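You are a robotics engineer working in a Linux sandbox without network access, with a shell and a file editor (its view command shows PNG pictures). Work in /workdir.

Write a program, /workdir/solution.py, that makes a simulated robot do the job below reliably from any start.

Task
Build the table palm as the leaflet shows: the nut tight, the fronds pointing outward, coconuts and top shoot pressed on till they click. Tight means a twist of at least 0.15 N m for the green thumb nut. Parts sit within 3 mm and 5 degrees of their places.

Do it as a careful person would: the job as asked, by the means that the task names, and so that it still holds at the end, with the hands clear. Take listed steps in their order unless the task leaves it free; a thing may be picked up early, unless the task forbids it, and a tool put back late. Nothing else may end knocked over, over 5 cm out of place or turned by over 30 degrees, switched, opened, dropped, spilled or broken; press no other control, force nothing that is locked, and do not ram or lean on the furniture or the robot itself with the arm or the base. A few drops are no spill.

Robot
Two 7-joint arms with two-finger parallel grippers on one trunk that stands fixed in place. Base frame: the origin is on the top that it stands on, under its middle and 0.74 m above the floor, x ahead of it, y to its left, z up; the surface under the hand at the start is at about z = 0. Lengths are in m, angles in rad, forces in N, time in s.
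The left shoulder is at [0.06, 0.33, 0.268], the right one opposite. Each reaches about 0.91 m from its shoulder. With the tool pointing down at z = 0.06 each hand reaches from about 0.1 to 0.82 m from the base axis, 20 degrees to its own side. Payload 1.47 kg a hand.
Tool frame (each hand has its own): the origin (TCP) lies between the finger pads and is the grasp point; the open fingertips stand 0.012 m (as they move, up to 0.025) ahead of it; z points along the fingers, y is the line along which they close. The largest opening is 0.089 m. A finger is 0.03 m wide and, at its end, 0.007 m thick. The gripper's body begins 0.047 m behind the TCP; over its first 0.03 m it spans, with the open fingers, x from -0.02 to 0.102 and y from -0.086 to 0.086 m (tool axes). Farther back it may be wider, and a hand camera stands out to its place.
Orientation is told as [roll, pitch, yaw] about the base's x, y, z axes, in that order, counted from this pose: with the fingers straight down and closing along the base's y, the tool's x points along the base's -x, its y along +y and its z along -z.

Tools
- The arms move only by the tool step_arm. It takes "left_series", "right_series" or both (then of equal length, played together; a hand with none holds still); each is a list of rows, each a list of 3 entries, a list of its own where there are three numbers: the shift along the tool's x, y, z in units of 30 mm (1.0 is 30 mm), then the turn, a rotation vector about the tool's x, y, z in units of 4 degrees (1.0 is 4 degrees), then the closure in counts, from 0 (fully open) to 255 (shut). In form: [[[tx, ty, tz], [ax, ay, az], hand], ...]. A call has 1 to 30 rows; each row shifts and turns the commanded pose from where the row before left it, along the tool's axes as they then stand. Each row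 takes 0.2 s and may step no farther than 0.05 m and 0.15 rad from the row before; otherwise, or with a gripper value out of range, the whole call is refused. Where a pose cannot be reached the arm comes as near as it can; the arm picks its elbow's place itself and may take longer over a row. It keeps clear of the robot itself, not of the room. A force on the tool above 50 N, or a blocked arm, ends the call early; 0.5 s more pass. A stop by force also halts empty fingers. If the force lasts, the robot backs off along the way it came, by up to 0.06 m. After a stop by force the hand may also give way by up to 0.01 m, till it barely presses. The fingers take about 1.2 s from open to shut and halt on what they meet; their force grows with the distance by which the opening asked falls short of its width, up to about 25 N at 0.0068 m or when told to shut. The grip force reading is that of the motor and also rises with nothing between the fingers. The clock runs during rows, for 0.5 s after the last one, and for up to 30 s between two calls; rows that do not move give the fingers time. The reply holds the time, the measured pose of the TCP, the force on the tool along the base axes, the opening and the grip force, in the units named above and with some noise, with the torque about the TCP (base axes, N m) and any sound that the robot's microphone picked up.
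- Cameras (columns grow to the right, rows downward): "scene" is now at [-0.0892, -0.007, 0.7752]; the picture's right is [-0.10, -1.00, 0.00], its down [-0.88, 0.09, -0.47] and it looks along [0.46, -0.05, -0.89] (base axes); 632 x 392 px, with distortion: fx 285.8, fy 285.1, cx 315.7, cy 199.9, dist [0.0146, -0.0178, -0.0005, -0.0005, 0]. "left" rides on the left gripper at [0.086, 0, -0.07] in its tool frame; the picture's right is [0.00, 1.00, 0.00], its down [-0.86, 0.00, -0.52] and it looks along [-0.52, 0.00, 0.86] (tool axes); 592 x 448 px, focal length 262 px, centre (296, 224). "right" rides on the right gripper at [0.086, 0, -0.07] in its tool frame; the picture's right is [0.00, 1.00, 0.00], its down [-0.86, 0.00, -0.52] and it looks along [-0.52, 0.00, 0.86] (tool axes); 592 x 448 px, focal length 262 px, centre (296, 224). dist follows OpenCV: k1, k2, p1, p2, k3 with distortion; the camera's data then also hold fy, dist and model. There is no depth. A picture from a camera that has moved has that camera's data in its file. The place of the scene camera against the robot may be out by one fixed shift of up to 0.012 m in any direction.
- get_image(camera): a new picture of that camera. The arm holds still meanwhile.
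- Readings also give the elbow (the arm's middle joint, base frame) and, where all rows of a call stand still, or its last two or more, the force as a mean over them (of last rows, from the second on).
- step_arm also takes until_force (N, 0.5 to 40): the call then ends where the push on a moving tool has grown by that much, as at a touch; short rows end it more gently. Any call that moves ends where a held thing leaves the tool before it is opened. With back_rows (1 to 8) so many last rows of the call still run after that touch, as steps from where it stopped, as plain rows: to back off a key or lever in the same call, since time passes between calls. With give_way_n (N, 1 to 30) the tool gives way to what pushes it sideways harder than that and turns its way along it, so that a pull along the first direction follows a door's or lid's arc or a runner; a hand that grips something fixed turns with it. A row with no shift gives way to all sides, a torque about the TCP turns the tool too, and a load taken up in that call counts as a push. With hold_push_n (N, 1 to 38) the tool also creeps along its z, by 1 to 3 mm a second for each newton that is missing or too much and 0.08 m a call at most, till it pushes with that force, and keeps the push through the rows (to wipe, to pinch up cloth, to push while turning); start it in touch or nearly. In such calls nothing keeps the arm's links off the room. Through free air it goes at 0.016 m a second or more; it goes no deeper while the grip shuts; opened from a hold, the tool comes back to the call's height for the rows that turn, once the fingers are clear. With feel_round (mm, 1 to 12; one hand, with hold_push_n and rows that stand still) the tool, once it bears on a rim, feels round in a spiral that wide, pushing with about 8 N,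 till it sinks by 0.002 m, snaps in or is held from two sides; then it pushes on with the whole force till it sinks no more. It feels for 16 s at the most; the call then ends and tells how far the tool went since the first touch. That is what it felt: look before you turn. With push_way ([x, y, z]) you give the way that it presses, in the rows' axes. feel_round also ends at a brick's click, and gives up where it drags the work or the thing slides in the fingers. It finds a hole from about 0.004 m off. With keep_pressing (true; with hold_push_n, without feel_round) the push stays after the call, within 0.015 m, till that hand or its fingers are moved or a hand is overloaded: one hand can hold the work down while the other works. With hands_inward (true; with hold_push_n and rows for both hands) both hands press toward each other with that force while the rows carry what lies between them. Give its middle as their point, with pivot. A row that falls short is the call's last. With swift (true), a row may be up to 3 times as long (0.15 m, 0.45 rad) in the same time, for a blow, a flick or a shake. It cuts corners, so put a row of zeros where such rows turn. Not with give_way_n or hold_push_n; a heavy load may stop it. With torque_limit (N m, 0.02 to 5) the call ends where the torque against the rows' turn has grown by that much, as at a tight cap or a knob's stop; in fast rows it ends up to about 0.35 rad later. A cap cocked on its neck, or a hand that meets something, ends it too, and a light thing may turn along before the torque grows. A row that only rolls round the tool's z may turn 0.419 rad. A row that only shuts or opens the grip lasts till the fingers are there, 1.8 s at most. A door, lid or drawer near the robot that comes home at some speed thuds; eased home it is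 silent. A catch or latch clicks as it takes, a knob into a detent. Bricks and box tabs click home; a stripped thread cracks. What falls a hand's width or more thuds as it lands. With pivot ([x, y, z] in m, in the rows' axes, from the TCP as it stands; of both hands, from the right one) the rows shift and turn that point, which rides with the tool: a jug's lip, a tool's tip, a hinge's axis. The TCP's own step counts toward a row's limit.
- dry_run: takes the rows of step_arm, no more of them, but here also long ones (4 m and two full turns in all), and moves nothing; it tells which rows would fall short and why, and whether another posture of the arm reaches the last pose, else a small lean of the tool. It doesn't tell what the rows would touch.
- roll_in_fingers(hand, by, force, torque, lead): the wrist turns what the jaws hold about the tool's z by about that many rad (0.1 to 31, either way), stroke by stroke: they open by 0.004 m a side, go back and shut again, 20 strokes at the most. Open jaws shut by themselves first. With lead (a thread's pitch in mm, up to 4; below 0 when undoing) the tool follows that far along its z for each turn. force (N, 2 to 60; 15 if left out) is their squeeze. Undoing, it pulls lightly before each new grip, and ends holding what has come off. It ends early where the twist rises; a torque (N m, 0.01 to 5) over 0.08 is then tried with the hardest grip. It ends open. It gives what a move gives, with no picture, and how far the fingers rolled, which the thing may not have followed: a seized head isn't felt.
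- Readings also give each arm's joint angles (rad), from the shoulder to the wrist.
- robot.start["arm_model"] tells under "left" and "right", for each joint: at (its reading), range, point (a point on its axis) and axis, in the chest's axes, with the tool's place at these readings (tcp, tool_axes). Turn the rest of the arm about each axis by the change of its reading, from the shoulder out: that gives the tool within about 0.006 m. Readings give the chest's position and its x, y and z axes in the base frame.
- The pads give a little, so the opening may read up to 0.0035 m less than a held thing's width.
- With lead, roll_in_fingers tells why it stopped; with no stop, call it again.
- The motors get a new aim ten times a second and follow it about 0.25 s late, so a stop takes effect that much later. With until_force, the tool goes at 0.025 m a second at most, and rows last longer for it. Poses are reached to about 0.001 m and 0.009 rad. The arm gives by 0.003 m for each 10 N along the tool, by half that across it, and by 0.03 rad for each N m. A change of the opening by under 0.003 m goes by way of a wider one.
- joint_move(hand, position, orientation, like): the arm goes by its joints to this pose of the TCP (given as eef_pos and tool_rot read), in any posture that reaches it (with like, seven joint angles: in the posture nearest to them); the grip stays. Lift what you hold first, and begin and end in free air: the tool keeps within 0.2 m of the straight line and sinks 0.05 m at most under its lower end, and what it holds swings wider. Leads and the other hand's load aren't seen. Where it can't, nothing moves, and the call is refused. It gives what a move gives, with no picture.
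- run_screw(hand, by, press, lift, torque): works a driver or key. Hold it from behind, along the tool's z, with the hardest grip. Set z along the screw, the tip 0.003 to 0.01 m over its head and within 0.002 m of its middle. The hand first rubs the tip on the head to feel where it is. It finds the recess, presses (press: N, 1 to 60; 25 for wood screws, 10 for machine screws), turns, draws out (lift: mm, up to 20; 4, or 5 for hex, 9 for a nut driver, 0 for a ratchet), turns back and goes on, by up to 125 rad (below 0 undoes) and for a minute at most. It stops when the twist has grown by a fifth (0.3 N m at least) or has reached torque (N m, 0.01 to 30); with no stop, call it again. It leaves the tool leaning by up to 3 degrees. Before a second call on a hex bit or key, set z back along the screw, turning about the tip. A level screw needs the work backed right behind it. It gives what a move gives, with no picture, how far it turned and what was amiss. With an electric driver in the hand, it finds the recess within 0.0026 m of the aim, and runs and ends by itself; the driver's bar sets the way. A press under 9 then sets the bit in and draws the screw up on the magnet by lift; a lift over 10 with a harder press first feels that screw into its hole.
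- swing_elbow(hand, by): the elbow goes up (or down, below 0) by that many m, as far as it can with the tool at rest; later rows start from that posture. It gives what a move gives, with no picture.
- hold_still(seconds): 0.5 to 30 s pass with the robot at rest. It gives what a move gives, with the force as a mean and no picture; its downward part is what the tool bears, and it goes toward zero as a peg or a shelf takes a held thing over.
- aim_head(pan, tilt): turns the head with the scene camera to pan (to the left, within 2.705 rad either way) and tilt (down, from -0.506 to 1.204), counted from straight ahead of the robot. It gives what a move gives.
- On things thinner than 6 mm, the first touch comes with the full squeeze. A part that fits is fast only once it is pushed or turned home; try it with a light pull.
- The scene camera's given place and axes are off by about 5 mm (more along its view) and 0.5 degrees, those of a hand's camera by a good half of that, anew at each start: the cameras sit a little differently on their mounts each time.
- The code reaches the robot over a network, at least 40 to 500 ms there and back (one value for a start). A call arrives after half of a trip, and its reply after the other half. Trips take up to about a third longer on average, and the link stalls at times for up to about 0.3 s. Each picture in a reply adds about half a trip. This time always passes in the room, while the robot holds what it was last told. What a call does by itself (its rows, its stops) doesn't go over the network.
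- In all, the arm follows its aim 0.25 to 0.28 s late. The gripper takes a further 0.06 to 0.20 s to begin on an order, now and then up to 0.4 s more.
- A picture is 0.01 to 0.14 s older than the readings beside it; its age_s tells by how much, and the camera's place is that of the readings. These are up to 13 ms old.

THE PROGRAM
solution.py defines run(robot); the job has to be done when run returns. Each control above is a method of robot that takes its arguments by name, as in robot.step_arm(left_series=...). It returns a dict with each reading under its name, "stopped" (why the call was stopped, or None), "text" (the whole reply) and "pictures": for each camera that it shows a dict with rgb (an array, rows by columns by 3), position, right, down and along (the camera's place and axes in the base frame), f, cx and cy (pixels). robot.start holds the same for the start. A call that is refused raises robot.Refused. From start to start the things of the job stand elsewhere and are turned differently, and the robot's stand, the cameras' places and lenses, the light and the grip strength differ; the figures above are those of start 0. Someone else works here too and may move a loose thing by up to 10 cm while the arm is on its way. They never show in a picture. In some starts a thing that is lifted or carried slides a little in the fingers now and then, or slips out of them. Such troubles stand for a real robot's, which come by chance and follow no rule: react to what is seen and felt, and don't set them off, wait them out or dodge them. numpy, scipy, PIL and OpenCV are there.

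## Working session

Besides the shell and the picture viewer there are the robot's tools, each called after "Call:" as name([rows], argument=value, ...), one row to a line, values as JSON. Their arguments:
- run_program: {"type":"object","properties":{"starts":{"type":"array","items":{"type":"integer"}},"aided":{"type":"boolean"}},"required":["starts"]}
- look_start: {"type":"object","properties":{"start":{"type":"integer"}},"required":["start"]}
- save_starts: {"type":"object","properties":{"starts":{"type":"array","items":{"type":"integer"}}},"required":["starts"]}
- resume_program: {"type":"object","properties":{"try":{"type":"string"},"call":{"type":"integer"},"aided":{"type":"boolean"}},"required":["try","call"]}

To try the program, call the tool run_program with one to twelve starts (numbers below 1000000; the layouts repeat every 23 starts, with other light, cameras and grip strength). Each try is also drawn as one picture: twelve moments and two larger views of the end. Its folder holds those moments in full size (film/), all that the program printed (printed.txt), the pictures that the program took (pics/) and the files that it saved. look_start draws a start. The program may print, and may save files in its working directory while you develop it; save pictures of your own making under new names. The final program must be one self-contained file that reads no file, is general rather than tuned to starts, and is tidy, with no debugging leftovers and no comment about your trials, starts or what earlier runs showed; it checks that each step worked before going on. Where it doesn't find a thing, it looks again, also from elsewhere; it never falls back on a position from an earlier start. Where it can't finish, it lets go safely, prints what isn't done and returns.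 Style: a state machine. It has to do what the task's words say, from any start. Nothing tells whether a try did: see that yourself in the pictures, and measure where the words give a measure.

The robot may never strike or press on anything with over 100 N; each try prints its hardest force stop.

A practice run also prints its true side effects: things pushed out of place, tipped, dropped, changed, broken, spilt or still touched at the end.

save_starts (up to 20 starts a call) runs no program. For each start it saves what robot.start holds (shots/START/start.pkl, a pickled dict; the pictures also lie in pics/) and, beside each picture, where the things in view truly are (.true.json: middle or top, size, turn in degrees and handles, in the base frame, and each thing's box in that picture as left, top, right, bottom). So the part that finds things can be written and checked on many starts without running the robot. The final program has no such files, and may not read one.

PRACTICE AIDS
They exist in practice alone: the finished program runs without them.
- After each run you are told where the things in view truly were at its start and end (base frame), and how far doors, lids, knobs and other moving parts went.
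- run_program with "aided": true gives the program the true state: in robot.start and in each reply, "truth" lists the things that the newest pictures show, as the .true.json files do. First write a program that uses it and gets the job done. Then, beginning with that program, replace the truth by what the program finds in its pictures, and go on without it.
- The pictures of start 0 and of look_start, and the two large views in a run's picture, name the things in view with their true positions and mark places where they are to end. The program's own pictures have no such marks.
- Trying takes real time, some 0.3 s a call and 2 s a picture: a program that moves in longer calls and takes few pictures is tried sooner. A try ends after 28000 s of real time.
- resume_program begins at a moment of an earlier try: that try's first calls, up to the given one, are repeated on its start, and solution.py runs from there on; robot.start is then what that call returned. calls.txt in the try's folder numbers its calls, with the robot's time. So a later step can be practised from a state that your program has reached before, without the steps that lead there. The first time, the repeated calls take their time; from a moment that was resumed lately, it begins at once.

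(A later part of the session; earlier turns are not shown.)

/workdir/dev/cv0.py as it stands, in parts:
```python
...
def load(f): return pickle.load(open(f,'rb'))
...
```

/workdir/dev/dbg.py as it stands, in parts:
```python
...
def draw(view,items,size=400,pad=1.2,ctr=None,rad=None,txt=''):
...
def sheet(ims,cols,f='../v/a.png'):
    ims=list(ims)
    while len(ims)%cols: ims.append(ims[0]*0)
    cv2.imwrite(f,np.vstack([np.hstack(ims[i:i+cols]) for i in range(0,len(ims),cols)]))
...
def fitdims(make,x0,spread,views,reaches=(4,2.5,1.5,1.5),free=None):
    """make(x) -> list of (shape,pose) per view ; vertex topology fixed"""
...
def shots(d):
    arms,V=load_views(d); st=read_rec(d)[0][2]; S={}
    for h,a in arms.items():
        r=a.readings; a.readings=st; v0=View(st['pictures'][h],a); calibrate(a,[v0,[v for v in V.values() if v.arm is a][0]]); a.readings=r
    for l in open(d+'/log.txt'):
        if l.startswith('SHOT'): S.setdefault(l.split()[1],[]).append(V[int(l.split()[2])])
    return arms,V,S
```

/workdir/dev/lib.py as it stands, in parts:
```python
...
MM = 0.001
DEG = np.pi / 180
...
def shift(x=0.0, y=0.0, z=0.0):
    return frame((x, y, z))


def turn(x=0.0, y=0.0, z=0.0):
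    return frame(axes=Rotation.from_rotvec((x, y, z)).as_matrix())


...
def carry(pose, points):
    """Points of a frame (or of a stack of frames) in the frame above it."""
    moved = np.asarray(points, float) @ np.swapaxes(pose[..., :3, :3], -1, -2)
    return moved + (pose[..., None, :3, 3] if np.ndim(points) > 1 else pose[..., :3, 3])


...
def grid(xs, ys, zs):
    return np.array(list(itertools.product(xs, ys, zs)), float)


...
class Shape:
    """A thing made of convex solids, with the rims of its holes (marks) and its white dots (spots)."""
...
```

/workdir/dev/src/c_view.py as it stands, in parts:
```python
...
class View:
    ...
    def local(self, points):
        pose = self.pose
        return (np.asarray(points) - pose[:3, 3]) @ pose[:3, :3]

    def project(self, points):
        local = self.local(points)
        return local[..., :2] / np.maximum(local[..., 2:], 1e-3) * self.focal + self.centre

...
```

```bash
cd /workdir/dev; cat src/g_terrain.py src/h_table.py; cat rec.py dbg.py ecommon.py mk.sh
```

```text
# ---------------------------------------------------------------- what stands on the table

CELL = 4 * MM
MAP_CORNER = np.array([-0.4, -1.15])
MAP_CELLS = (400, 575)


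def cells(points):
    index = np.floor((points[..., :2] - MAP_CORNER) / CELL).astype(int)
    return np.clip(index[..., 0], 0, MAP_CELLS[0] - 1), np.clip(index[..., 1], 0, MAP_CELLS[1] - 1)


def footprint(points, margin=0.0):
    """The map's cells under a convex solid."""
    mask = np.zeros(MAP_CELLS, np.uint8)
    outline = cv2.convexHull((((points[:, :2] - MAP_CORNER) / CELL - 0.5)[:, ::-1] * 16).astype(np.int32))
    cv2.fillConvexPoly(mask, outline, 1, shift=4)
    return widened(mask, margin) > 0


def widened(heights, margin):
    size = 2 * int(round(margin / CELL)) + 1
    return cv2.dilate(heights, cv2.getStructuringElement(cv2.MORPH_ELLIPSE, (size, size)))


class Scan:
    """What three pictures, taken side by side, show of the things' surfaces."""

    def __init__(self, views):
        self.view = views[0]
        self.points = surface_points(views)
        columns, rows = np.rint(self.view.project(self.points)).astype(int).T
        self.colours = self.view.colour[rows, columns]
        self.heights = np.full(self.view.rgb.shape[:2], -1, np.float32)
        self.heights[rows, columns] = self.points[:, 2]

    def verdict(self, points):
        """+1 for points that this scan sees too, -1 for points that it sees through."""
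        pixels = np.rint(self.view.project(points))
        near = sample(cv2.dilate(self.heights, np.ones((7, 7))) + 1, pixels) - 1
        here = sample(self.heights + 1, pixels) - 1
        tolerance = 0.008 + 0.1 * points[:, 2]
        return 1 * (np.abs(near - points[:, 2]) < tolerance) - 1 * ((here > -0.5) & (near < points[:, 2] - tolerance))


def height_map(scans):
    """The highest point over each cell that the scans agree on; below 0 where they saw nothing."""
    heights = np.full(MAP_CELLS, -1, np.float32)
    for scan in scans:
        points = scan.points[scan.points[:, 2] > -0.015]
        raised = np.nonzero(points[:, 2] > 0.012)[0]
        votes = np.zeros(len(points), int)
        for chunk in np.array_split(raised, 1 + len(raised) // 30000) if len(raised) else []:
            votes[chunk] = sum(other.verdict(points[chunk]) for other in scans if other is not scan)
        points = points[votes >= 0]
        own = np.full(MAP_CELLS, -1, np.float32)
        np.maximum.at(own, cells(points), np.maximum(points[:, 2], 0))
        heights = np.maximum(heights, np.minimum(own, ndimage.rank_filter(own, -3, 3)))
    heights[(heights > 0) & (heights < 0.011)] = 0
    return heights


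class Relief:
    """Heights over the table, for keeping clear of things."""

    def __init__(self, heights, columns):
        self.heights, self.columns, self.cache = heights, columns, {}

    def clearance(self, points, margin, with_columns=True):
        """How far the lowest of each set of points stays above whatever lies within `margin` of it."""
        key = margin, with_columns
        if key not in self.cache:
            self.cache[key] = widened(np.maximum(self.heights, self.columns * with_columns), margin)
        return (points[..., 2] - self.cache[key][cells(points)]).min(-1)

    def hand_clearance(self, poses, gap):
        fingers, body = hand_points(round(gap, 3))
        return np.minimum(self.clearance(carry(poses, fingers), CELL),
                          self.clearance(carry(poses, body), 2 * CELL) - 0.005)

    def arm_clearance(self, arm, joints):
        poses, _, pivots = arm.chain(joints)
        share = np.linspace(0, 1, 8)[:, None, None]
        links = [(pivots[:, 3], pivots[:, 5]), (pivots[:, 5], poses[:, :3, 3] - 0.26 * poses[:, :3, 2])]
        points = np.concatenate([start + share * (end - start) for start, end in links]).swapaxes(0, 1)
        return self.clearance(points, 0.056, with_columns=False) - 0.056

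    def open_sight(self, eyes, target, radius):
        """Whether nothing stands between each eye and a thing of this radius."""
        way = eyes - target
        steps = np.arange(radius + 0.012, 0.3, CELL)[:, None, None]
        points = target + np.minimum(steps, norm(way)[:, None]) * unit(way)
        return self.clearance(points.swapaxes(0, 1), 2 * CELL) > 0


def skin(solids, spacing):
    """Points on and in convex solids, at most about `spacing` apart."""
    points = []
    for solid in solids:
        for corners in solid[ConvexHull(solid).simplices]:
            count = int(np.ceil(norm(corners - np.roll(corners, 1, 0)).max() / spacing))
            shares = np.array([(a, b, count - a - b) for a in range(count + 1) for b in range(count + 1 - a)]) / count
            points.append(shares @ corners)
    points = np.vstack(solids + points)
    return points[np.unique(np.rint(points / spacing), axis=0, return_index=True)[1]]


@lru_cache(maxsize=None)
def hand_points(gap):
    solids = hand_solids(gap)
    return (np.vstack([solids[0], solids[2], skin([solids[0], solids[2]], 0.006)]),
            skin([solids[1], solids[3], *solids[4:]], 0.016))


@dataclass(eq=False)
class Part:
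    shape: Shape
    pose: np.ndarray
    state: str = "loose"

    @property
    def middle(self):
        return carry(self.pose, self.shape.middle)


class Table:
    """All that is known of the things on the table, and how the arms get about among them."""

    def __init__(self, arms):
        self.arms, self.parts = arms, []
        self.clutter = np.zeros(MAP_CELLS, np.float32)
        self.columns = np.zeros(MAP_CELLS, np.float32)
        for arm in arms:
            self.columns[footprint(circle(0.064, 0, centre=arm.shoulder))] = 0.015
            self.columns[footprint(circle(0.05, 0, centre=arm.shoulder))] = 0.33
        self.columns[footprint(circle(0.06, 0))] = 0.05
        self.columns[footprint(grid((-0.12, 0.08), (-0.033, 0.033), (0,)))] = 0.115
        self.columns[footprint(grid((-0.1, 0.0), (-0.02, 0.02), (0,)))] = 0.8

    def map_clutter(self, heights):
        """Keeps of a height map what is neither a known part nor the robot. Unseen ground by a tall thing slopes."""
        heights = heights.copy()
        for part in self.parts:
            for solid in part.shape.solids:
                corners = carry(part.pose, solid)
                top = corners[:, 2].max()
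                heights[footprint(corners, 0.012 + 0.07 * top) & (heights < 1.2 * top + 0.03)] = 0
        heights[widened(self.columns, 0.016) > 0] = 0
        tall, _ = ndimage.label(widened(np.uint8(heights > 0.1), 5 * CELL))
        slope = np.where((np.bincount(tall.ravel())[tall] > 600) & (heights > 0.1), heights, 0)
        for _ in range(20):
            slope = np.maximum(slope, widened(slope, 2 * CELL) - 3.5 * CELL)
        ground = widened(np.uint8(ndimage.uniform_filter(np.float32(heights == 0), 5) > 0.4), 5 * CELL) > 0
        self.clutter = np.where((heights < 0) & ~ground, slope, np.maximum(heights, 0))

    def relief(self, *left_out):
        heights = self.clutter.copy()
        for part in self.parts:
            if part not in left_out and part.state != "held":
                for solid in part.shape.solids:
                    corners = carry(part.pose, solid)
                    np.maximum(heights, corners[:, 2].max(), out=heights, where=footprint(corners))
        return Relief(heights, self.columns)

    def judge(self, arm, poses, gap, relief):
        """A cost for each tool pose: infinite where it is out of reach or touches something."""
        costs = np.full(len(poses), np.inf)
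        clearance = relief.hand_clearance(poses, gap)
        clear = np.nonzero(clearance > 0.5 * MM)[0]
        if len(clear):
            joints, room = arm.postures(poses[clear])
            strain = 4 * np.maximum(0.45 - room, 0) + 3 * np.maximum(0.3 - np.abs(joints[:, 5]), 0)
            strain += 0.1 * np.abs(joints[:, 6]) + 0.3 * np.maximum(np.abs(joints[:, 4]) - 0.8, 0)
            costs[clear] = np.where((room > 0.03) & (relief.arm_clearance(arm, joints) > 0), strain, np.inf)
        return costs

    def route(self, arm, goal, relief, load=None):
        """Poses that lead up, over everything and straight down to goal, or None. `load`: held points, tool frame."""
        points = np.vstack(hand_points(round(arm.gap, 2)) + (() if load is None else (load,)))
        start, end = arm.polar(arm.aim, arm.joints[6]), arm.polar(goal, arm.postures(goal[None])[0][0, 6])
        ways = [[end]]
        for radius in (0.42, 0.3):
            ways.append([np.r_[radius, start[1:4], 0, 0], np.r_[radius, end[1:4], 0, 0], end])
        for way in ways:
            poses = np.array([arm.aim] + arm.sweep([start] + way))
            line = poses[:, 2, 3].copy()
            needed = line - relief.clearance(carry(poses, points), 0.016) + 0.016
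            for _ in range(3):
                needed = ndimage.maximum_filter1d(needed, 3)
                floor = np.maximum(needed, line if load is None else min(line[0], line[-1]))
                poses[:, 2, 3] = np.minimum(np.maximum.accumulate(floor), np.maximum.accumulate(floor[::-1])[::-1])
                joints, room = arm.postures(poses)
                lacking = np.maximum(-relief.arm_clearance(arm, joints), 0)
                if lacking.max() < 2 * MM:
                    break
                needed = np.where(lacking > 0, poses[:, 2, 3] + lacking + 5 * MM, needed)
            if lacking.max() < 2 * MM and poses[:, 2, 3].max() < 0.55:
                path = [arm.aim]
                for pose in [*poses, goal]:
                    if norm(difference(pose, path[-1])) > 1e-4:
                        path += straight(path[-1], pose, 0.045 if load is None else 0.035, 0.14)
                if len(path) == 1 or arm.reaches(path[1:]):
                    return path[1:] or path
        return None

    def vantage_points(self, arm, target, radius, distance, relief):
        """Tool poses from which the arm's camera sees a thing, and their costs."""
        sight = (LENS @ arm.mount)[:3] @ np.array([[0, 0], [-0.22, 0], [0.975, 0], [0, 1]])
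        options = list(itertools.product(np.arange(0, 360, 24) * DEG, np.array([-25, -5, 20, 42]) * DEG,
                                         np.array([1, 1.25, 1.6, 2.1]) * distance))
        poses = np.array([tool_pose(target, yaw, tilt) @ shift(*-(sight @ (far, 1))) for yaw, tilt, far in options])
        costs = self.judge(arm, poses, arm.gap, relief) + [2.5 * (far / distance - 1) for _, _, far in options]
        eyes = carry(poses, LENS[:3, 3])
        costs[~relief.open_sight(eyes, target, radius) | (relief.hand_clearance(poses, arm.gap) < 0.015)] = np.inf
        return poses, costs

    def views_of(self, arm, target, radius, distance, apart=40 * DEG):
        """Yields pictures of a place, each from another side."""
        relief = self.relief()
        poses, costs = self.vantage_points(arm, target, radius, distance, relief)
        sights = carry(poses, LENS[:3, 3]) - target
        twists = np.array([arm.polar(pose)[3] for pose in poses])
        while np.isfinite(costs).any():
            best = np.argmin(costs + 0.35 * np.abs(twists - arm.polar(arm.aim, arm.joints[6])[3]))
            path = self.route(arm, poses[best], relief)
            costs[best] = np.inf
            if path is not None:
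                arm.play(path, settle=2)
                costs += 6 * np.maximum(1 - angle_between(sights, sights[best]) / apart, 0)
                yield arm.look()


STATIONS = [(0.28, -50, 10), (0.28, 10, 10), (0.28, 70, 10), (0.54, 45, 22), (0.54, 3, 22), (0.54, -38, 22)]
SURVEY_HEIGHT = 0.38


def survey(arms, stations=STATIONS, height=SURVEY_HEIGHT):
    """Both hands pass over the table, side by side, and scan it from each station (radius, bearing, tilt)."""
    scans = []
    for arm in arms:
        arm.closure = 255
    mirrored = [station for _, ring in itertools.groupby(stations, lambda station: station[0])
                for station in list(ring)[::-1]]
    for pair in zip(stations, mirrored):
        views = {arm: [] for arm in arms}
        for offset in ((0, 0), (0, 0.06), (0.06, 0)):
            paths = {}
            for arm, (radius, bearing, tilt) in zip(arms, pair):
                bearing = arm.outward * bearing * DEG
                station = arm.from_polar(radius, bearing, height, tilt=tilt * DEG)
                paths[arm] = arm.arc(shift(*turn(z=bearing)[:2, :2] @ offset) @ station)
            play_together(paths, settle=2)
            for arm in arms:
                views[arm].append(arm.look())
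        scans += [Scan(trio) for trio in views.values() if norm(trio[0].eye - trio[2].eye) > 0.04]
    return scans


def parking_pose(arm):
    return arm.from_polar(0.4, arm.outward * 70 * DEG, 0.4)


# ---------------------------------------------------------------- development only
import pickle, os, time, traceback
np.set_printoptions(precision=4, suppress=True, linewidth=170)
LOGF = None
def log(*a):
    global LOGF
    if LOGF is None: LOGF = open('log.txt', 'w')
    print(*a, file=LOGF, flush=True)
def extra(r):
    return [l for l in r.get('text', '').split('\n') if l and not l.startswith(('time', 'left_', 'right_', 'chest', 'head', 'left joints allow', 'right joints allow'))]
class Recorder:
    def __init__(s, robot):
        s._r = robot; s.start = robot.start; s.Refused = robot.Refused; s._f = open('rec.pkl', 'wb'); s.n = 0; s.npic = 0
        pickle.dump(('start', {}, robot.start), s._f)
    def __getattr__(s, name):
        if name.startswith('_'): raise AttributeError(name)
        def call(**k):
            r = getattr(s._r, name)(**k); s.n += 1
            q = dict(r); q.pop('truth', None)
            if q.get('pictures'):
                q['pictures'] = {c: dict(p, rgb=cv2.imencode('.png', p['rgb'])[1]) for c, p in q['pictures'].items()}
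            pickle.dump((name, k, q), s._f); s._f.flush()
            if name == 'get_image':
                s.npic += 1; r['pictures'][k['camera']]['tag'] = s.n
            elif name != 'dry_run':
                hs = [h for h in ('left', 'right') if h + '_series' in k or k.get('hand') == h] or ['left', 'right']
                o = {a: b for a, b in k.items() if 'series' not in a}
                log('  #%d %.1f %s' % (s.n, r['time'], name), o or '', *['%s n%d %s F%s M%s g%.4f/%.0f' % (h[0], len(k.get(h + '_series', [])), r[h + '_eef_pos'], r[h + '_ft_force'], r[h + '_moment'], r[h + '_finger_gap'], r[h + '_gripper_force']) for h in hs], r['stopped'] or '', extra(r) or '')
            return r
        return call
def read_rec(d):
    out = []
    with open(d + '/rec.pkl', 'rb') as f:
        while True:
            try: out.append(pickle.load(f))
            except Exception: return out
def unpack(r, n=None):
    r = dict(r)
    if r.get('pictures'): r['pictures'] = {c: dict(p, tag=n, rgb=cv2.imdecode(p['rgb'], 1) if p['rgb'].ndim < 3 else p['rgb']) for c, p in r['pictures'].items()}
    return r
class EndOfRecord(BaseException): pass
class Replay:
    class Refused(Exception): pass
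    def __init__(s, d):
        s._c = read_rec(d); s.start = s._c[0][2]; s.n = 0
    def __getattr__(s, name):
        if name.startswith('_'): raise AttributeError(name)
        def call(**k):
            s.n += 1
            if s.n >= len(s._c) or s._c[s.n][0] != name: raise EndOfRecord((s.n, name))
            return unpack(s._c[s.n][2], s.n)
        return call
def load_views(d):
    """all views of a recorded run, by call number, and the arms"""
    rb = Replay(d); arms = {h: Arm(rb, h) for h in ('left', 'right')}; V = {}
    for n, (name, k, r) in enumerate(rb._c):
        if 'left_eef_pos' in r:
            for a in arms.values(): a.readings = r
        if name == 'get_image':
            c = k['camera']
            if c in arms:
                V[n] = View(unpack(r, n)['pictures'][c], arms[c]); V[n].readings = arms[c].readings
    return arms, V
from lib import *
def gain(im,g=.7): return (255*(im/255.)**g).astype(np.uint8)
def draw(view,items,size=400,pad=1.2,ctr=None,rad=None,txt=''):
    U=[]
    for shape,pose in items:
        p,n,o=shape.outline(view,pose,2.0); U.append(view.project(carry(pose,np.vstack([p,shape.seen_spots(view,pose)]))))
    u=np.vstack(U) if U else np.zeros((0,2))
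    if ctr is None: ctr=(u.min(0)+u.max(0))/2
    r=rad or np.ptp(u,axis=0).max()/2*pad+3; k=size/2/r
    M=np.array([[k,0,size/2-k*ctr[0]],[0,k,size/2-k*ctr[1]]]); im=cv2.warpAffine(gain(view.rgb)[...,::-1].copy(),M,(size,size),flags=cv2.INTER_CUBIC)
    for p in np.clip(u@M[:,:2].T+M[:,2],-1e4,1e4): cv2.circle(im,(int(p[0]*16),int(p[1]*16)),12,(0,0,255),-1,cv2.LINE_AA,4)
    cv2.putText(im,txt,(3,13),0,.45,(0,255,255),1)
    return im
def sheet(ims,cols,f='../v/a.png'):
    ims=list(ims)
    while len(ims)%cols: ims.append(ims[0]*0)
    cv2.imwrite(f,np.vstack([np.hstack(ims[i:i+cols]) for i in range(0,len(ims),cols)]))
class OldArm:
    def __init__(s,mount): s.mount=mount; s.lens=None; s.side='right'
def oldview(f,arm):
    p=pickle.load(open(f,'rb')); r=p['read']; arm.gap=r['right_finger_gap']
    T=frame(r['right_eef_pos'],Rotation.from_euler('xyz',r['right_tool_rot']).as_matrix()@DOWNWARD)
    L=inverse(T)@camera_frame(p)
    if arm.lens is None: arm.lens=L
    v=View(p,arm); v.L=L; return v
def fitdims(make,x0,spread,views,reaches=(4,2.5,1.5,1.5),free=None):
    """make(x) -> list of (shape,pose) per view ; vertex topology fixed"""
    from scipy.optimize import least_squares
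    x=np.array(x0,float); spread=np.array(spread,float)
    def verts(sh): return np.vstack(sh.solids+sh.marks+[sh.spots])
    for reach in reaches:
        S=[]
        for v,(sh,po) in zip(views,make(x)):
            m=matches(sh,po,v,reach,None if free is None else free(v)); Vx=verts(sh); pts=m[0]
            # express each point by the two corners of its edge
            idx=np.zeros((len(pts),2),int); t=np.zeros(len(pts)); best=np.full(len(pts),9.); k=0
            loops=[]
            for so in sh.solids:
                loops.append(k+cv2.convexHull(v.project(carry(po,so)).astype(np.float32),returnPoints=False)[:,0]); k+=len(so)
            for so in sh.marks: loops.append(k+np.arange(len(so))); k+=len(so)
            I=np.concatenate(loops+[k+np.arange(len(sh.spots))]); J=np.concatenate([np.roll(l,-1) for l in loops]+[k+np.arange(len(sh.spots))])
            A=Vx[I];Dd=Vx[J]-A; tt=np.clip(((pts[:,None]-A)*Dd).sum(2)/((Dd**2).sum(1)+1e-18),0,1); d=norm(A+tt[...,None]*Dd-pts[:,None]); e=d.argmin(1)
            S.append((I[e],J[e],tt[np.arange(len(e)),e][:,None],m))
        def res(y):
            out=[]
            for v,(sh,po),(I,J,t,m) in zip(views,make(y),S):
                Vx=verts(sh); out.append(misfit(v,po,(Vx[I]*(1-t)+Vx[J]*t,*m[1:])))
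            return np.concatenate(out+[(y-x0)/spread*.3])
        r=least_squares(res,x,x_scale=spread,loss='cauchy',f_scale=reach/5,max_nfev=10); x=r.x
    f=r.fun[r.fun!=0]; return x,np.median(abs(f)),r
def shots(d):
    arms,V=load_views(d); st=read_rec(d)[0][2]; S={}
    for h,a in arms.items():
        r=a.readings; a.readings=st; v0=View(st['pictures'][h],a); calibrate(a,[v0,[v for v in V.values() if v.arm is a][0]]); a.readings=r
    for l in open(d+'/log.txt'):
        if l.startswith('SHOT'): S.setdefault(l.split()[1],[]).append(V[int(l.split()[2])])
    return arms,V,S
def begin(robot):
    robot=Recorder(robot); arms=[Arm(robot,h) for h in ('left','right')]
    first={a:View(robot.start['pictures'][a.side],a) for a in arms}
    play_together({a:straight(a.aim,frame([*a.aim[:2,3],SURVEY_HEIGHT],a.aim[:3,:3])) for a in arms},2)
    for a in arms: log('cal',calibrate(a,[first[a],a.look()]),a.mount[:3,3]*1000)
    scans=survey(arms)
    play_together({a:a.arc(parking_pose(a)) for a in arms})
    return robot,arms,scans,Table(arms)
#!/bin/bash
# usage: mk.sh [experiment.py ...]  -> solution.py ; always rebuilds lib.py
cd /workdir/dev
cat src/*.py rec.py > lib.py
if [ -n "$1" ]; then cat lib.py "$@" > ../solution.py; python3 -m py_compile ../solution.py; fi
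```

View /workdir/start0/pics/000_scene.png

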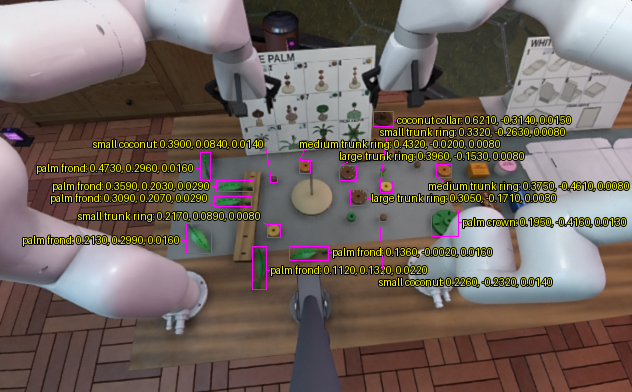

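```bash
cd /workdir/dev; cat e8.py t16.py t14.py t7.py; grep SHOT ../runs/011_start0/log.txt | awk '{print $2}' | uniq -c | tr '\n' ' '; ls ../runs ../runs/011_start0; python3 -c "
import json;d=json.load(open('../shots/0/pics/000_scene.true.json')) if True else 0
print(json.dumps(d)[:5000])"
```

```text
def run(robot):
    robot,arms,scans,T=begin(robot); L,R=arms
    T.parts.append(Part(BASE,shift(.3197,-.0298))); T.map_clutter(height_map(scans))
    def shots(a,name,p,rad,d,n):
        for i,v in zip(range(n),T.views_of(a,np.array(p),rad,d)): log('SHOT',name,robot.n)
    L.set_gap(OPEN); R.set_gap(OPEN)
    shots(L,'f0',(.473-.02,.296,.016),.06,.13,9)
    shots(L,'frack',(.309,.207-.02,.03),.06,.14,5)
    shots(L,'fup',(.112,.132,.022),.06,.14,6)
    shots(L,'rod',(.3197,-.0298,.17),.02,.13,4)
    shots(L,'base',(.3197,-.0298,.02),.07,.25,4)
    L.play(T.route(L,parking_pose(L),T.relief()))
    shots(R,'shoot',(.3798,-.2599,.02),.03,.12,5)
    shots(R,'coco',(.226,-.232,.014),.02,.12,4)
    shots(R,'nut',(.2378,-.1395,.01),.02,.12,4)
    shots(R,'collar',(.621,-.314,.01),.04,.14,4)
    shots(R,'crown',(.195,-.416,.01),.045,.14,4)
from dbg import *
from cv0 import grid as gridim
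from scipy.optimize import least_squares
arms,V,S=shots('../runs/011_start0'); vs=S['f0']
def tri(vs,uv):
    A=np.zeros((3,3)); b=np.zeros(3)
    for v,u in zip(vs,uv): d=unit(v.rays(u)); M=np.eye(3)-np.outer(d,d); A+=M; b+=M@v.eye
    return np.linalg.solve(A,b)
# beads by voting
top=vs[2]; B=[]
for u in top.white_spots:
    zs=np.arange(.003,.06,.0005); P=np.array([top.on_level(u,z) for z in zs])
    if norm(P[20,:2]-(.473,.296))>.06: continue
    d=np.array([norm(v.project(P)[:,None]-v.white_spots).min(1) for v in vs]); sc=(d<2.5).sum(0)-d.clip(0,5).mean(0)*.1
    k=sc.argmax()
    if sc[k]>4:
        ok=[v for v,e in zip(vs,d[:,k]) if e<3]; uv=[v.white_spots[norm(v.project(P[k])-v.white_spots).argmin()] for v in ok]; p=tri(ok,uv); B.append(p); print(p*1000,len(ok),[round(float(norm(v.project(p)-u)),1) for v,u in zip(ok,uv)])
B=np.array(sorted(B,key=lambda p:p[0])); np.save('beads.npy',B)
d=B[-1]-B[0]; yaw=heading(d); print(yaw/DEG)
F=shift(*B[0,:2],0)@turn(z=yaw); print(carry(inverse(F),B)*1000)
def ortho(v,T,a,b,na,nb,res):
    i,j=np.meshgrid((np.arange(na)-(na-1)/2)*res,(np.arange(nb)-(nb-1)/2)*res); P=carry(T,(i[...,None]*np.array(a)+j[...,None]*np.array(b)).reshape(-1,3)).reshape(nb,na,3); u=v.project(P).astype(np.float32)
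    return gridim(gain(cv2.remap(v.rgb,u[...,0],u[...,1],cv2.INTER_CUBIC)),res)
G=F@shift(0,0,.02)
sheet([ortho(vs[k],G,(1,0,0),(0,0,-1),930,430,.00015) for k in (1,4,6,8)],2)
from dbg import *
from t6 import mosaic
import sys
def survey_of(s):
    d='../runs/009_start%d'%s; arms,V=load_views(d); st=read_rec(d)[0][2]; scans=[]
    for h,a in arms.items():
        r=a.readings; a.readings=st; calibrate(a,[View(st['pictures'][h],a)]); a.readings=r
        L=[v for v in V.values() if v.arm is a]
        scans+=[Scan(L[i:i+3]) for i in range(0,len(L),3)]
    return list(arms.values()),V,scans
def hm(H):
    C=cv2.applyColorMap((np.sqrt(np.clip(H,0,.35)/.35)*255).astype(np.uint8),cv2.COLORMAP_TURBO); C[H<.008]=90; C[H<0]=0
    return C[::-1,::-1].copy()
if __name__=='__main__':
  ims=[]
  for s in (46,48,49,50,54,56):
    arms,V,scans=survey_of(s); t=time.time(); H=height_map(scans); T=Table(arms); T.map_clutter(H); print(time.time()-t)
    ims.append(hm(np.maximum(T.clutter,T.columns)))
  sheet(ims,3); print([len(p) for p in hand_points(.05)])
from lib import *
import json,glob
def truth(s):
    T={}
    for f in sorted(glob.glob(f'../shots/{s%23}/pics/*.true.json')):
        j=json.load(open(f)); j=j if isinstance(j,list) else j.get('things',j)
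        for t in j: T[(t['name'],tuple(t['centre']))]=t
    return list(T.values())
if __name__=='__main__':
  for s in (46,48,49,50,54,56,60,68):
    arms,V=load_views('../runs/009_start%d'%s); T=truth(s)
    for h in arms:
        L=[v for v in V.values() if v.arm.side==h]; C={}
        for t in T:
            pass
            p=np.array(t['centre']); n=t['name']
            r={'large trunk ring':.013,'medium trunk ring':.011,'small trunk ring':.009,'coconut collar':.02,'palm crown':.019,'small coconut':.004}.get(n)
            if r is None: continue
            for v in L:
                if angle_between(v.eye-p,(0,0,1))>.7: continue
                u=v.project(circle(r,{'coconut collar':.007}.get(n,.016),12,p[:2])).round().astype(int)
                if (u<0).any() or (u>=v.size).any() or not v.free[u[:,1],u[:,0]].all(): continue
                C.setdefault(n[:8]+n[-2:],[]).append(np.median(v.colour[u[:,1],u[:,0]],0))
        a=np.vstack([v.colour[v.free>0][::50] for v in L]); l=np.log(a+4); ch=np.c_[l[:,0]-l[:,1],l[:,2]-l[:,1]]; m=(a.mean(1)>70)&(norm(ch)<.2)
        w=np.median(ch[m],0)
        def f(c): l=np.log(np.median(c,0)+4); return '%d(%.2f %.2f)'%(np.median(c,0)[1],l[0]-l[1]-w[0],l[2]-l[1]-w[1])
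        lv=[]
        for i in range(0,len(L),3):
            P=surface_points(L[i:i+3]); z=P[:,2]; z=z[z<.02]; hh,e=np.histogram(z,np.arange(-.02,.02,.001)); lv.append(round(e[ndimage.gaussian_filter1d(hh*1.,1.5).argmax()]*1000+.5))
        print(s,h[0],'w',w.round(2),' '.join(k+' '+f(C[k]) for k in sorted(C)),lv)
      9 f0       5 frack       6 fup       4 rod       4 base       5 shoot       4 coco       4 nut       4 collar       4 crown ../runs:
002_start1
004_start0
005_start0
006_start0
007_start0
008_start23
008_start25
008_start26
008_start31
009_start46
009_start48
009_start49
009_start50
009_start54
009_start56
009_start60
009_start68
010_start0
011_start0

../runs/011_start0:
calls.txt
film
film.png
log.txt
pics
printed.txt
rec.pkl
solution.py
{"time_s": 0.0, "things": [{"name": "large trunk ring", "centre": [0.396, -0.153, 0.008], "size": [0.05, 0.048, 0.016], "yaw": -84.0, "tilt": 0, "foot_top_z": [0.0, 0.016], "box": [339, 165, 356, 180]}, {"name": "large trunk ring", "centre": [0.305, -0.171, 0.008], "size": [0.05, 0.048, 0.016], "yaw": -85.0, "tilt": 0, "foot_top_z": [0.0, 0.016], "box": [350, 189, 367, 205]}, {"name": "medium trunk ring", "centre": [0.375, -0.461, 0.008], "size": [0.042, 0.04, 0.016], "yaw": 152.0, "tilt": 0, "foot_top_z": [0.0, 0.016], "box": [436, 164, 451, 177]}, {"name": "medium trunk ring", "centre": [0.432, -0.02, 0.008], "size": [0.042, 0.04, 0.016], "yaw": -125.0, "tilt": 0, "foot_top_z": [0.0, 0.016], "box": [299, 160, 310, 173]}, {"name": "small trunk ring", "centre": [0.217, 0.089, 0.008], "size": [0.034, 0.032, 0.016], "yaw": -163.0, "tilt": 0, "foot_top_z": [0.0, 0.016], "box": [267, 224, 280, 237]}, {"name": "small trunk ring", "centre": [0.332, -0.263, 0.008], "size": [0.034, 0.032, 0.016], "yaw": -101.0, "tilt": 0, "foot_top_z":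 [0.0, 0.016], "box": [380, 181, 392, 192]}, {"name": "coconut collar", "centre": [0.621, -0.314, 0.015], "size": [0.07, 0.069, 0.03], "yaw": 69.0, "tilt": 0, "foot_top_z": [0.0, 0.03], "box": [373, 111, 393, 126]}, {"name": "palm crown", "centre": [0.195, -0.416, 0.013], "size": [0.086, 0.085, 0.026], "yaw": 34.0, "tilt": 0, "foot_top_z": [0.0, 0.026], "box": [431, 209, 458, 236]}, {"name": "palm frond", "centre": [0.112, 0.132, 0.022], "size": [0.11, 0.035, 0.049], "yaw": -1.0, "tilt": 157, "foot_top_z": [-0.011, 0.056], "box": [252, 246, 266, 289]}, {"name": "palm frond", "centre": [0.213, 0.299, 0.016], "size": [0.11, 0.035, 0.049], "yaw": -142.0, "tilt": 11, "foot_top_z": [-0.019, 0.05], "box": [186, 223, 211, 253]}, {"name": "palm frond", "centre": [0.136, -0.002, 0.016], "size": [0.11, 0.035, 0.049], "yaw": 93.0, "tilt": 11, "foot_top_z": [-0.019, 0.05], "box": [289, 246, 328, 260]}, {"name": "palm frond", "centre": [0.309, 0.207, 0.029], "size": [0.11, 0.035, 0.049], "yaw": 85.0, "tilt": 2, "foot_top_z": [0.003, 0.055], "box": [214, 196, 251, 206]}, {"name": "palm frond", "centre": [0.359, 0.203, 0.029], "size": [0.11, 0.035, 0.049], "yaw": 85.0, "tilt": 2, "foot_top_z": [0.003, 0.055], "box": [216, 180, 253, 191]}, {"name": "palm frond", "centre": [0.473, 0.296, 0.016], "size": [0.11, 0.035, 0.049], "yaw": 8.0, "tilt": 11, "foot_top_z": [-0.019, 0.05], "box": [200, 152, 210, 180]}, {"name": "small coconut", "centre": [0.39, 0.084, 0.014], "size": [0.021, 0.02, 0.028], "yaw": 152.0, "tilt": 0, "foot_top_z": [0.0, 0.028], "box": [270, 175, 277, 182]}, {"name": "small coconut", "centre": [0.226, -0.232, 0.014], "size": [0.021, 0.02, 0.028], "yaw": 74.0, "tilt": 0, "foot_top_z": [0.0, 0.028], "box": [379, 213, 387, 221]}]}
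```

```bash
cd /workdir/dev; ./mk.sh; cat > t17.py <<'E'
from dbg import *
arms,V,S=shots('../runs/011_start0')
def crop(v,p,r,size=380):
    c=v.project(np.array(p)); rad=r*v.focal/v.local(np.array(p))[2]
    return draw(v,[],size,ctr=c,rad=rad)
ims=[crop(v,(.3798,-.2599,.022),.03) for v in S['shoot'][:4]]+[crop(v,(.226,-.232,.014),.022) for v in S['coco']]+[crop(v,(.2378,-.1395,.01),.022) for v in S['nut']]
sheet(ims,4)
ims=[crop(v,(.309,.207,.03),.07,500) for v in S['frack'][:3]]+[crop(v,(.473,.296,.02),.07,500) for v in [S['f0'][k] for k in (1,2,4)]]
sheet(ims,3,'../v/b.png')
E
python3 t17.py
```

```text
(no output)
```

View /workdir/v/a.png

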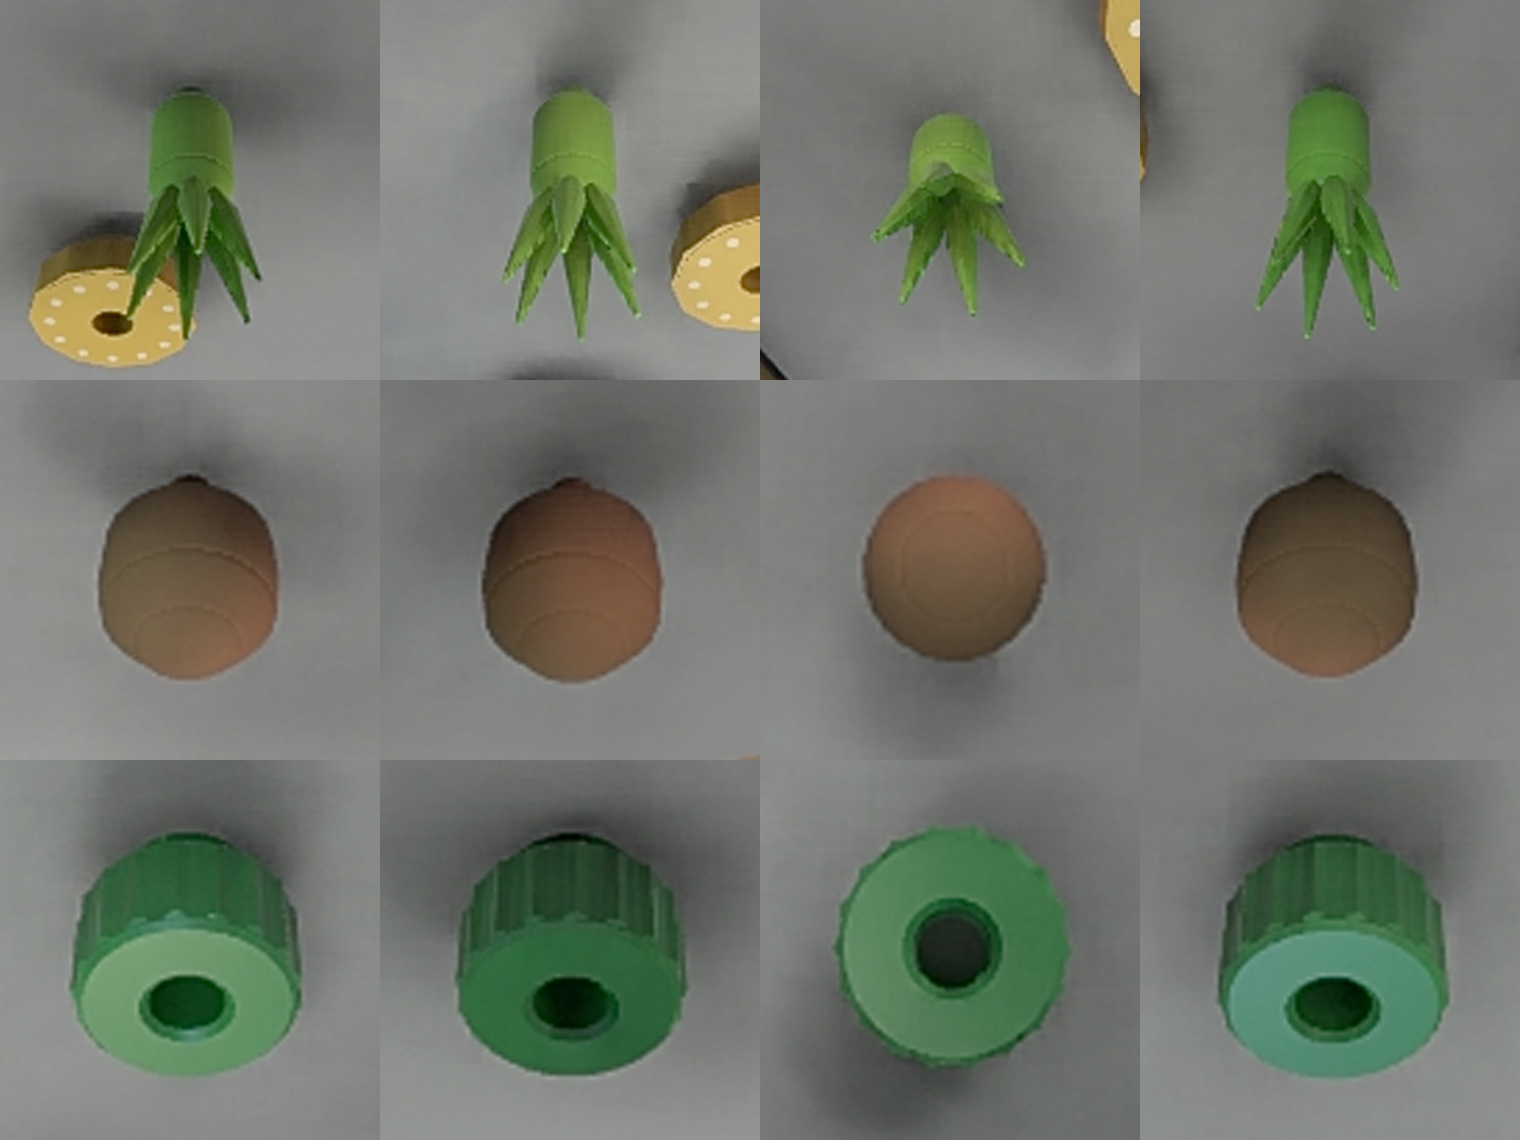

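View /workdir/v/b.png

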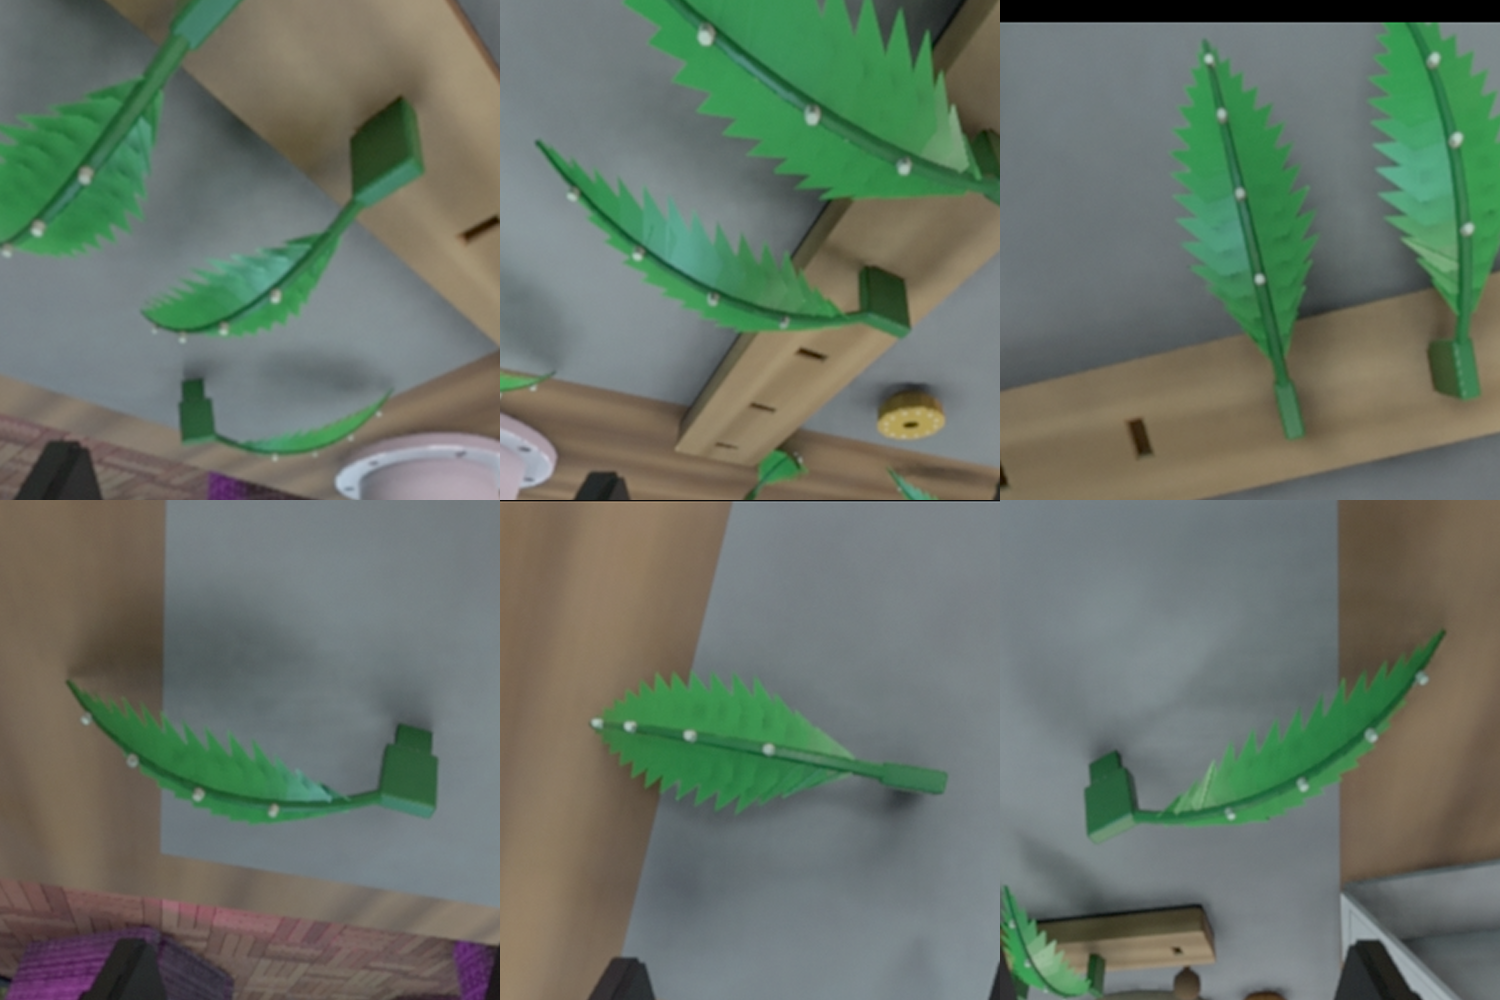

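```bash
cd /workdir/dev; cat > t18.py <<'E'
from dbg import *
arms,V,S=shots('../runs/011_start0'); vs=S['f0']
def frond(d):
    bw,bt,tz,bz,tw,tt=d[:6]; beads=np.c_[d[6:10],np.zeros(4),d[10:14]]; rib=np.c_[[bw,18,34,53,72,89,d[14]],np.zeros(7),d[15:22]]
    W=np.r_[1.3,d[22:26],1.]; Z=np.r_[0,d[26:30],0]
    sol=[grid((-tw,tw),(-tt,tt),(0,tz)),grid((-bw,bw),(-bt,bt),(tz,bz))]
    sol.append(np.vstack([rib[k]+grid((0,),(-1.5,1.5),(-1.5,1.5)) for k in (0,1)]))
    sec=[np.array([r+(0,0,1.3),r+(0,w,-z),r+(0,-w,-z)]) for r,w,z in zip(rib[1:],W,Z)]
    sol+=[np.vstack(p) for p in zip(sec,sec[1:])]
    return Shape('f',[s*MM for s in sol],spots=beads*MM)
d0=[8,2.5,11,33,5.75,1.8, 34.55,53.7,73.1,90.2, 47.6,49.07,43.7,33.4, 102, 32,37.5,44.5,46,41,31,20, 12,16,13,7, 3,5,4,2]
P0=shift(.46557,.29511)@turn(z=7.85*DEG)@shift(-.043,0,.001)@turn(y=11*DEG)
def make(x):
    sh=frond(x[6:]); return [(sh,P0@shift(*x[:3])@turn(*x[3:6]))]*len(vs)
x,m,r=fitdims(make,np.r_[np.zeros(6),d0],[.002]*3+[.02]*3+[1.]*len(d0),vs)
print(x[:3]*1000,x[3:6]/DEG,x[6:].round(1),m)
sh,po=make(x)[0]; print(carry(po,sh.corners)[:,2].min(),carry(po,sh.solids[-1])[:,2].min(),carry(po,sh.solids[0])[:,2].min(),carry(po,sh.middle))
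sheet([draw(v,[(sh,po)],500,1.05) for v in [vs[k] for k in (0,1,2,4,5,6)]],3)
E
python3 t18.py
```

```text
[0.0643 0.4229 0.0502] [ 0.0601  0.8615 -0.2583] [  7.9   2.7  12.4  33.2   5.7   1.7  33.6  53.1  72.5  89.5  48.2  49.7  44.7  35.  101.   32.4  39.6  44.8  46.7  41.9  32.   22.3  12.3  15.7  12.8   5.1   2.8   4.6
   3.7   2.1] 0.32558595680426505
-0.0001253491939033533 0.002097979393732497 -0.0001253491939033533 [0.473  0.2963 0.0149]
```

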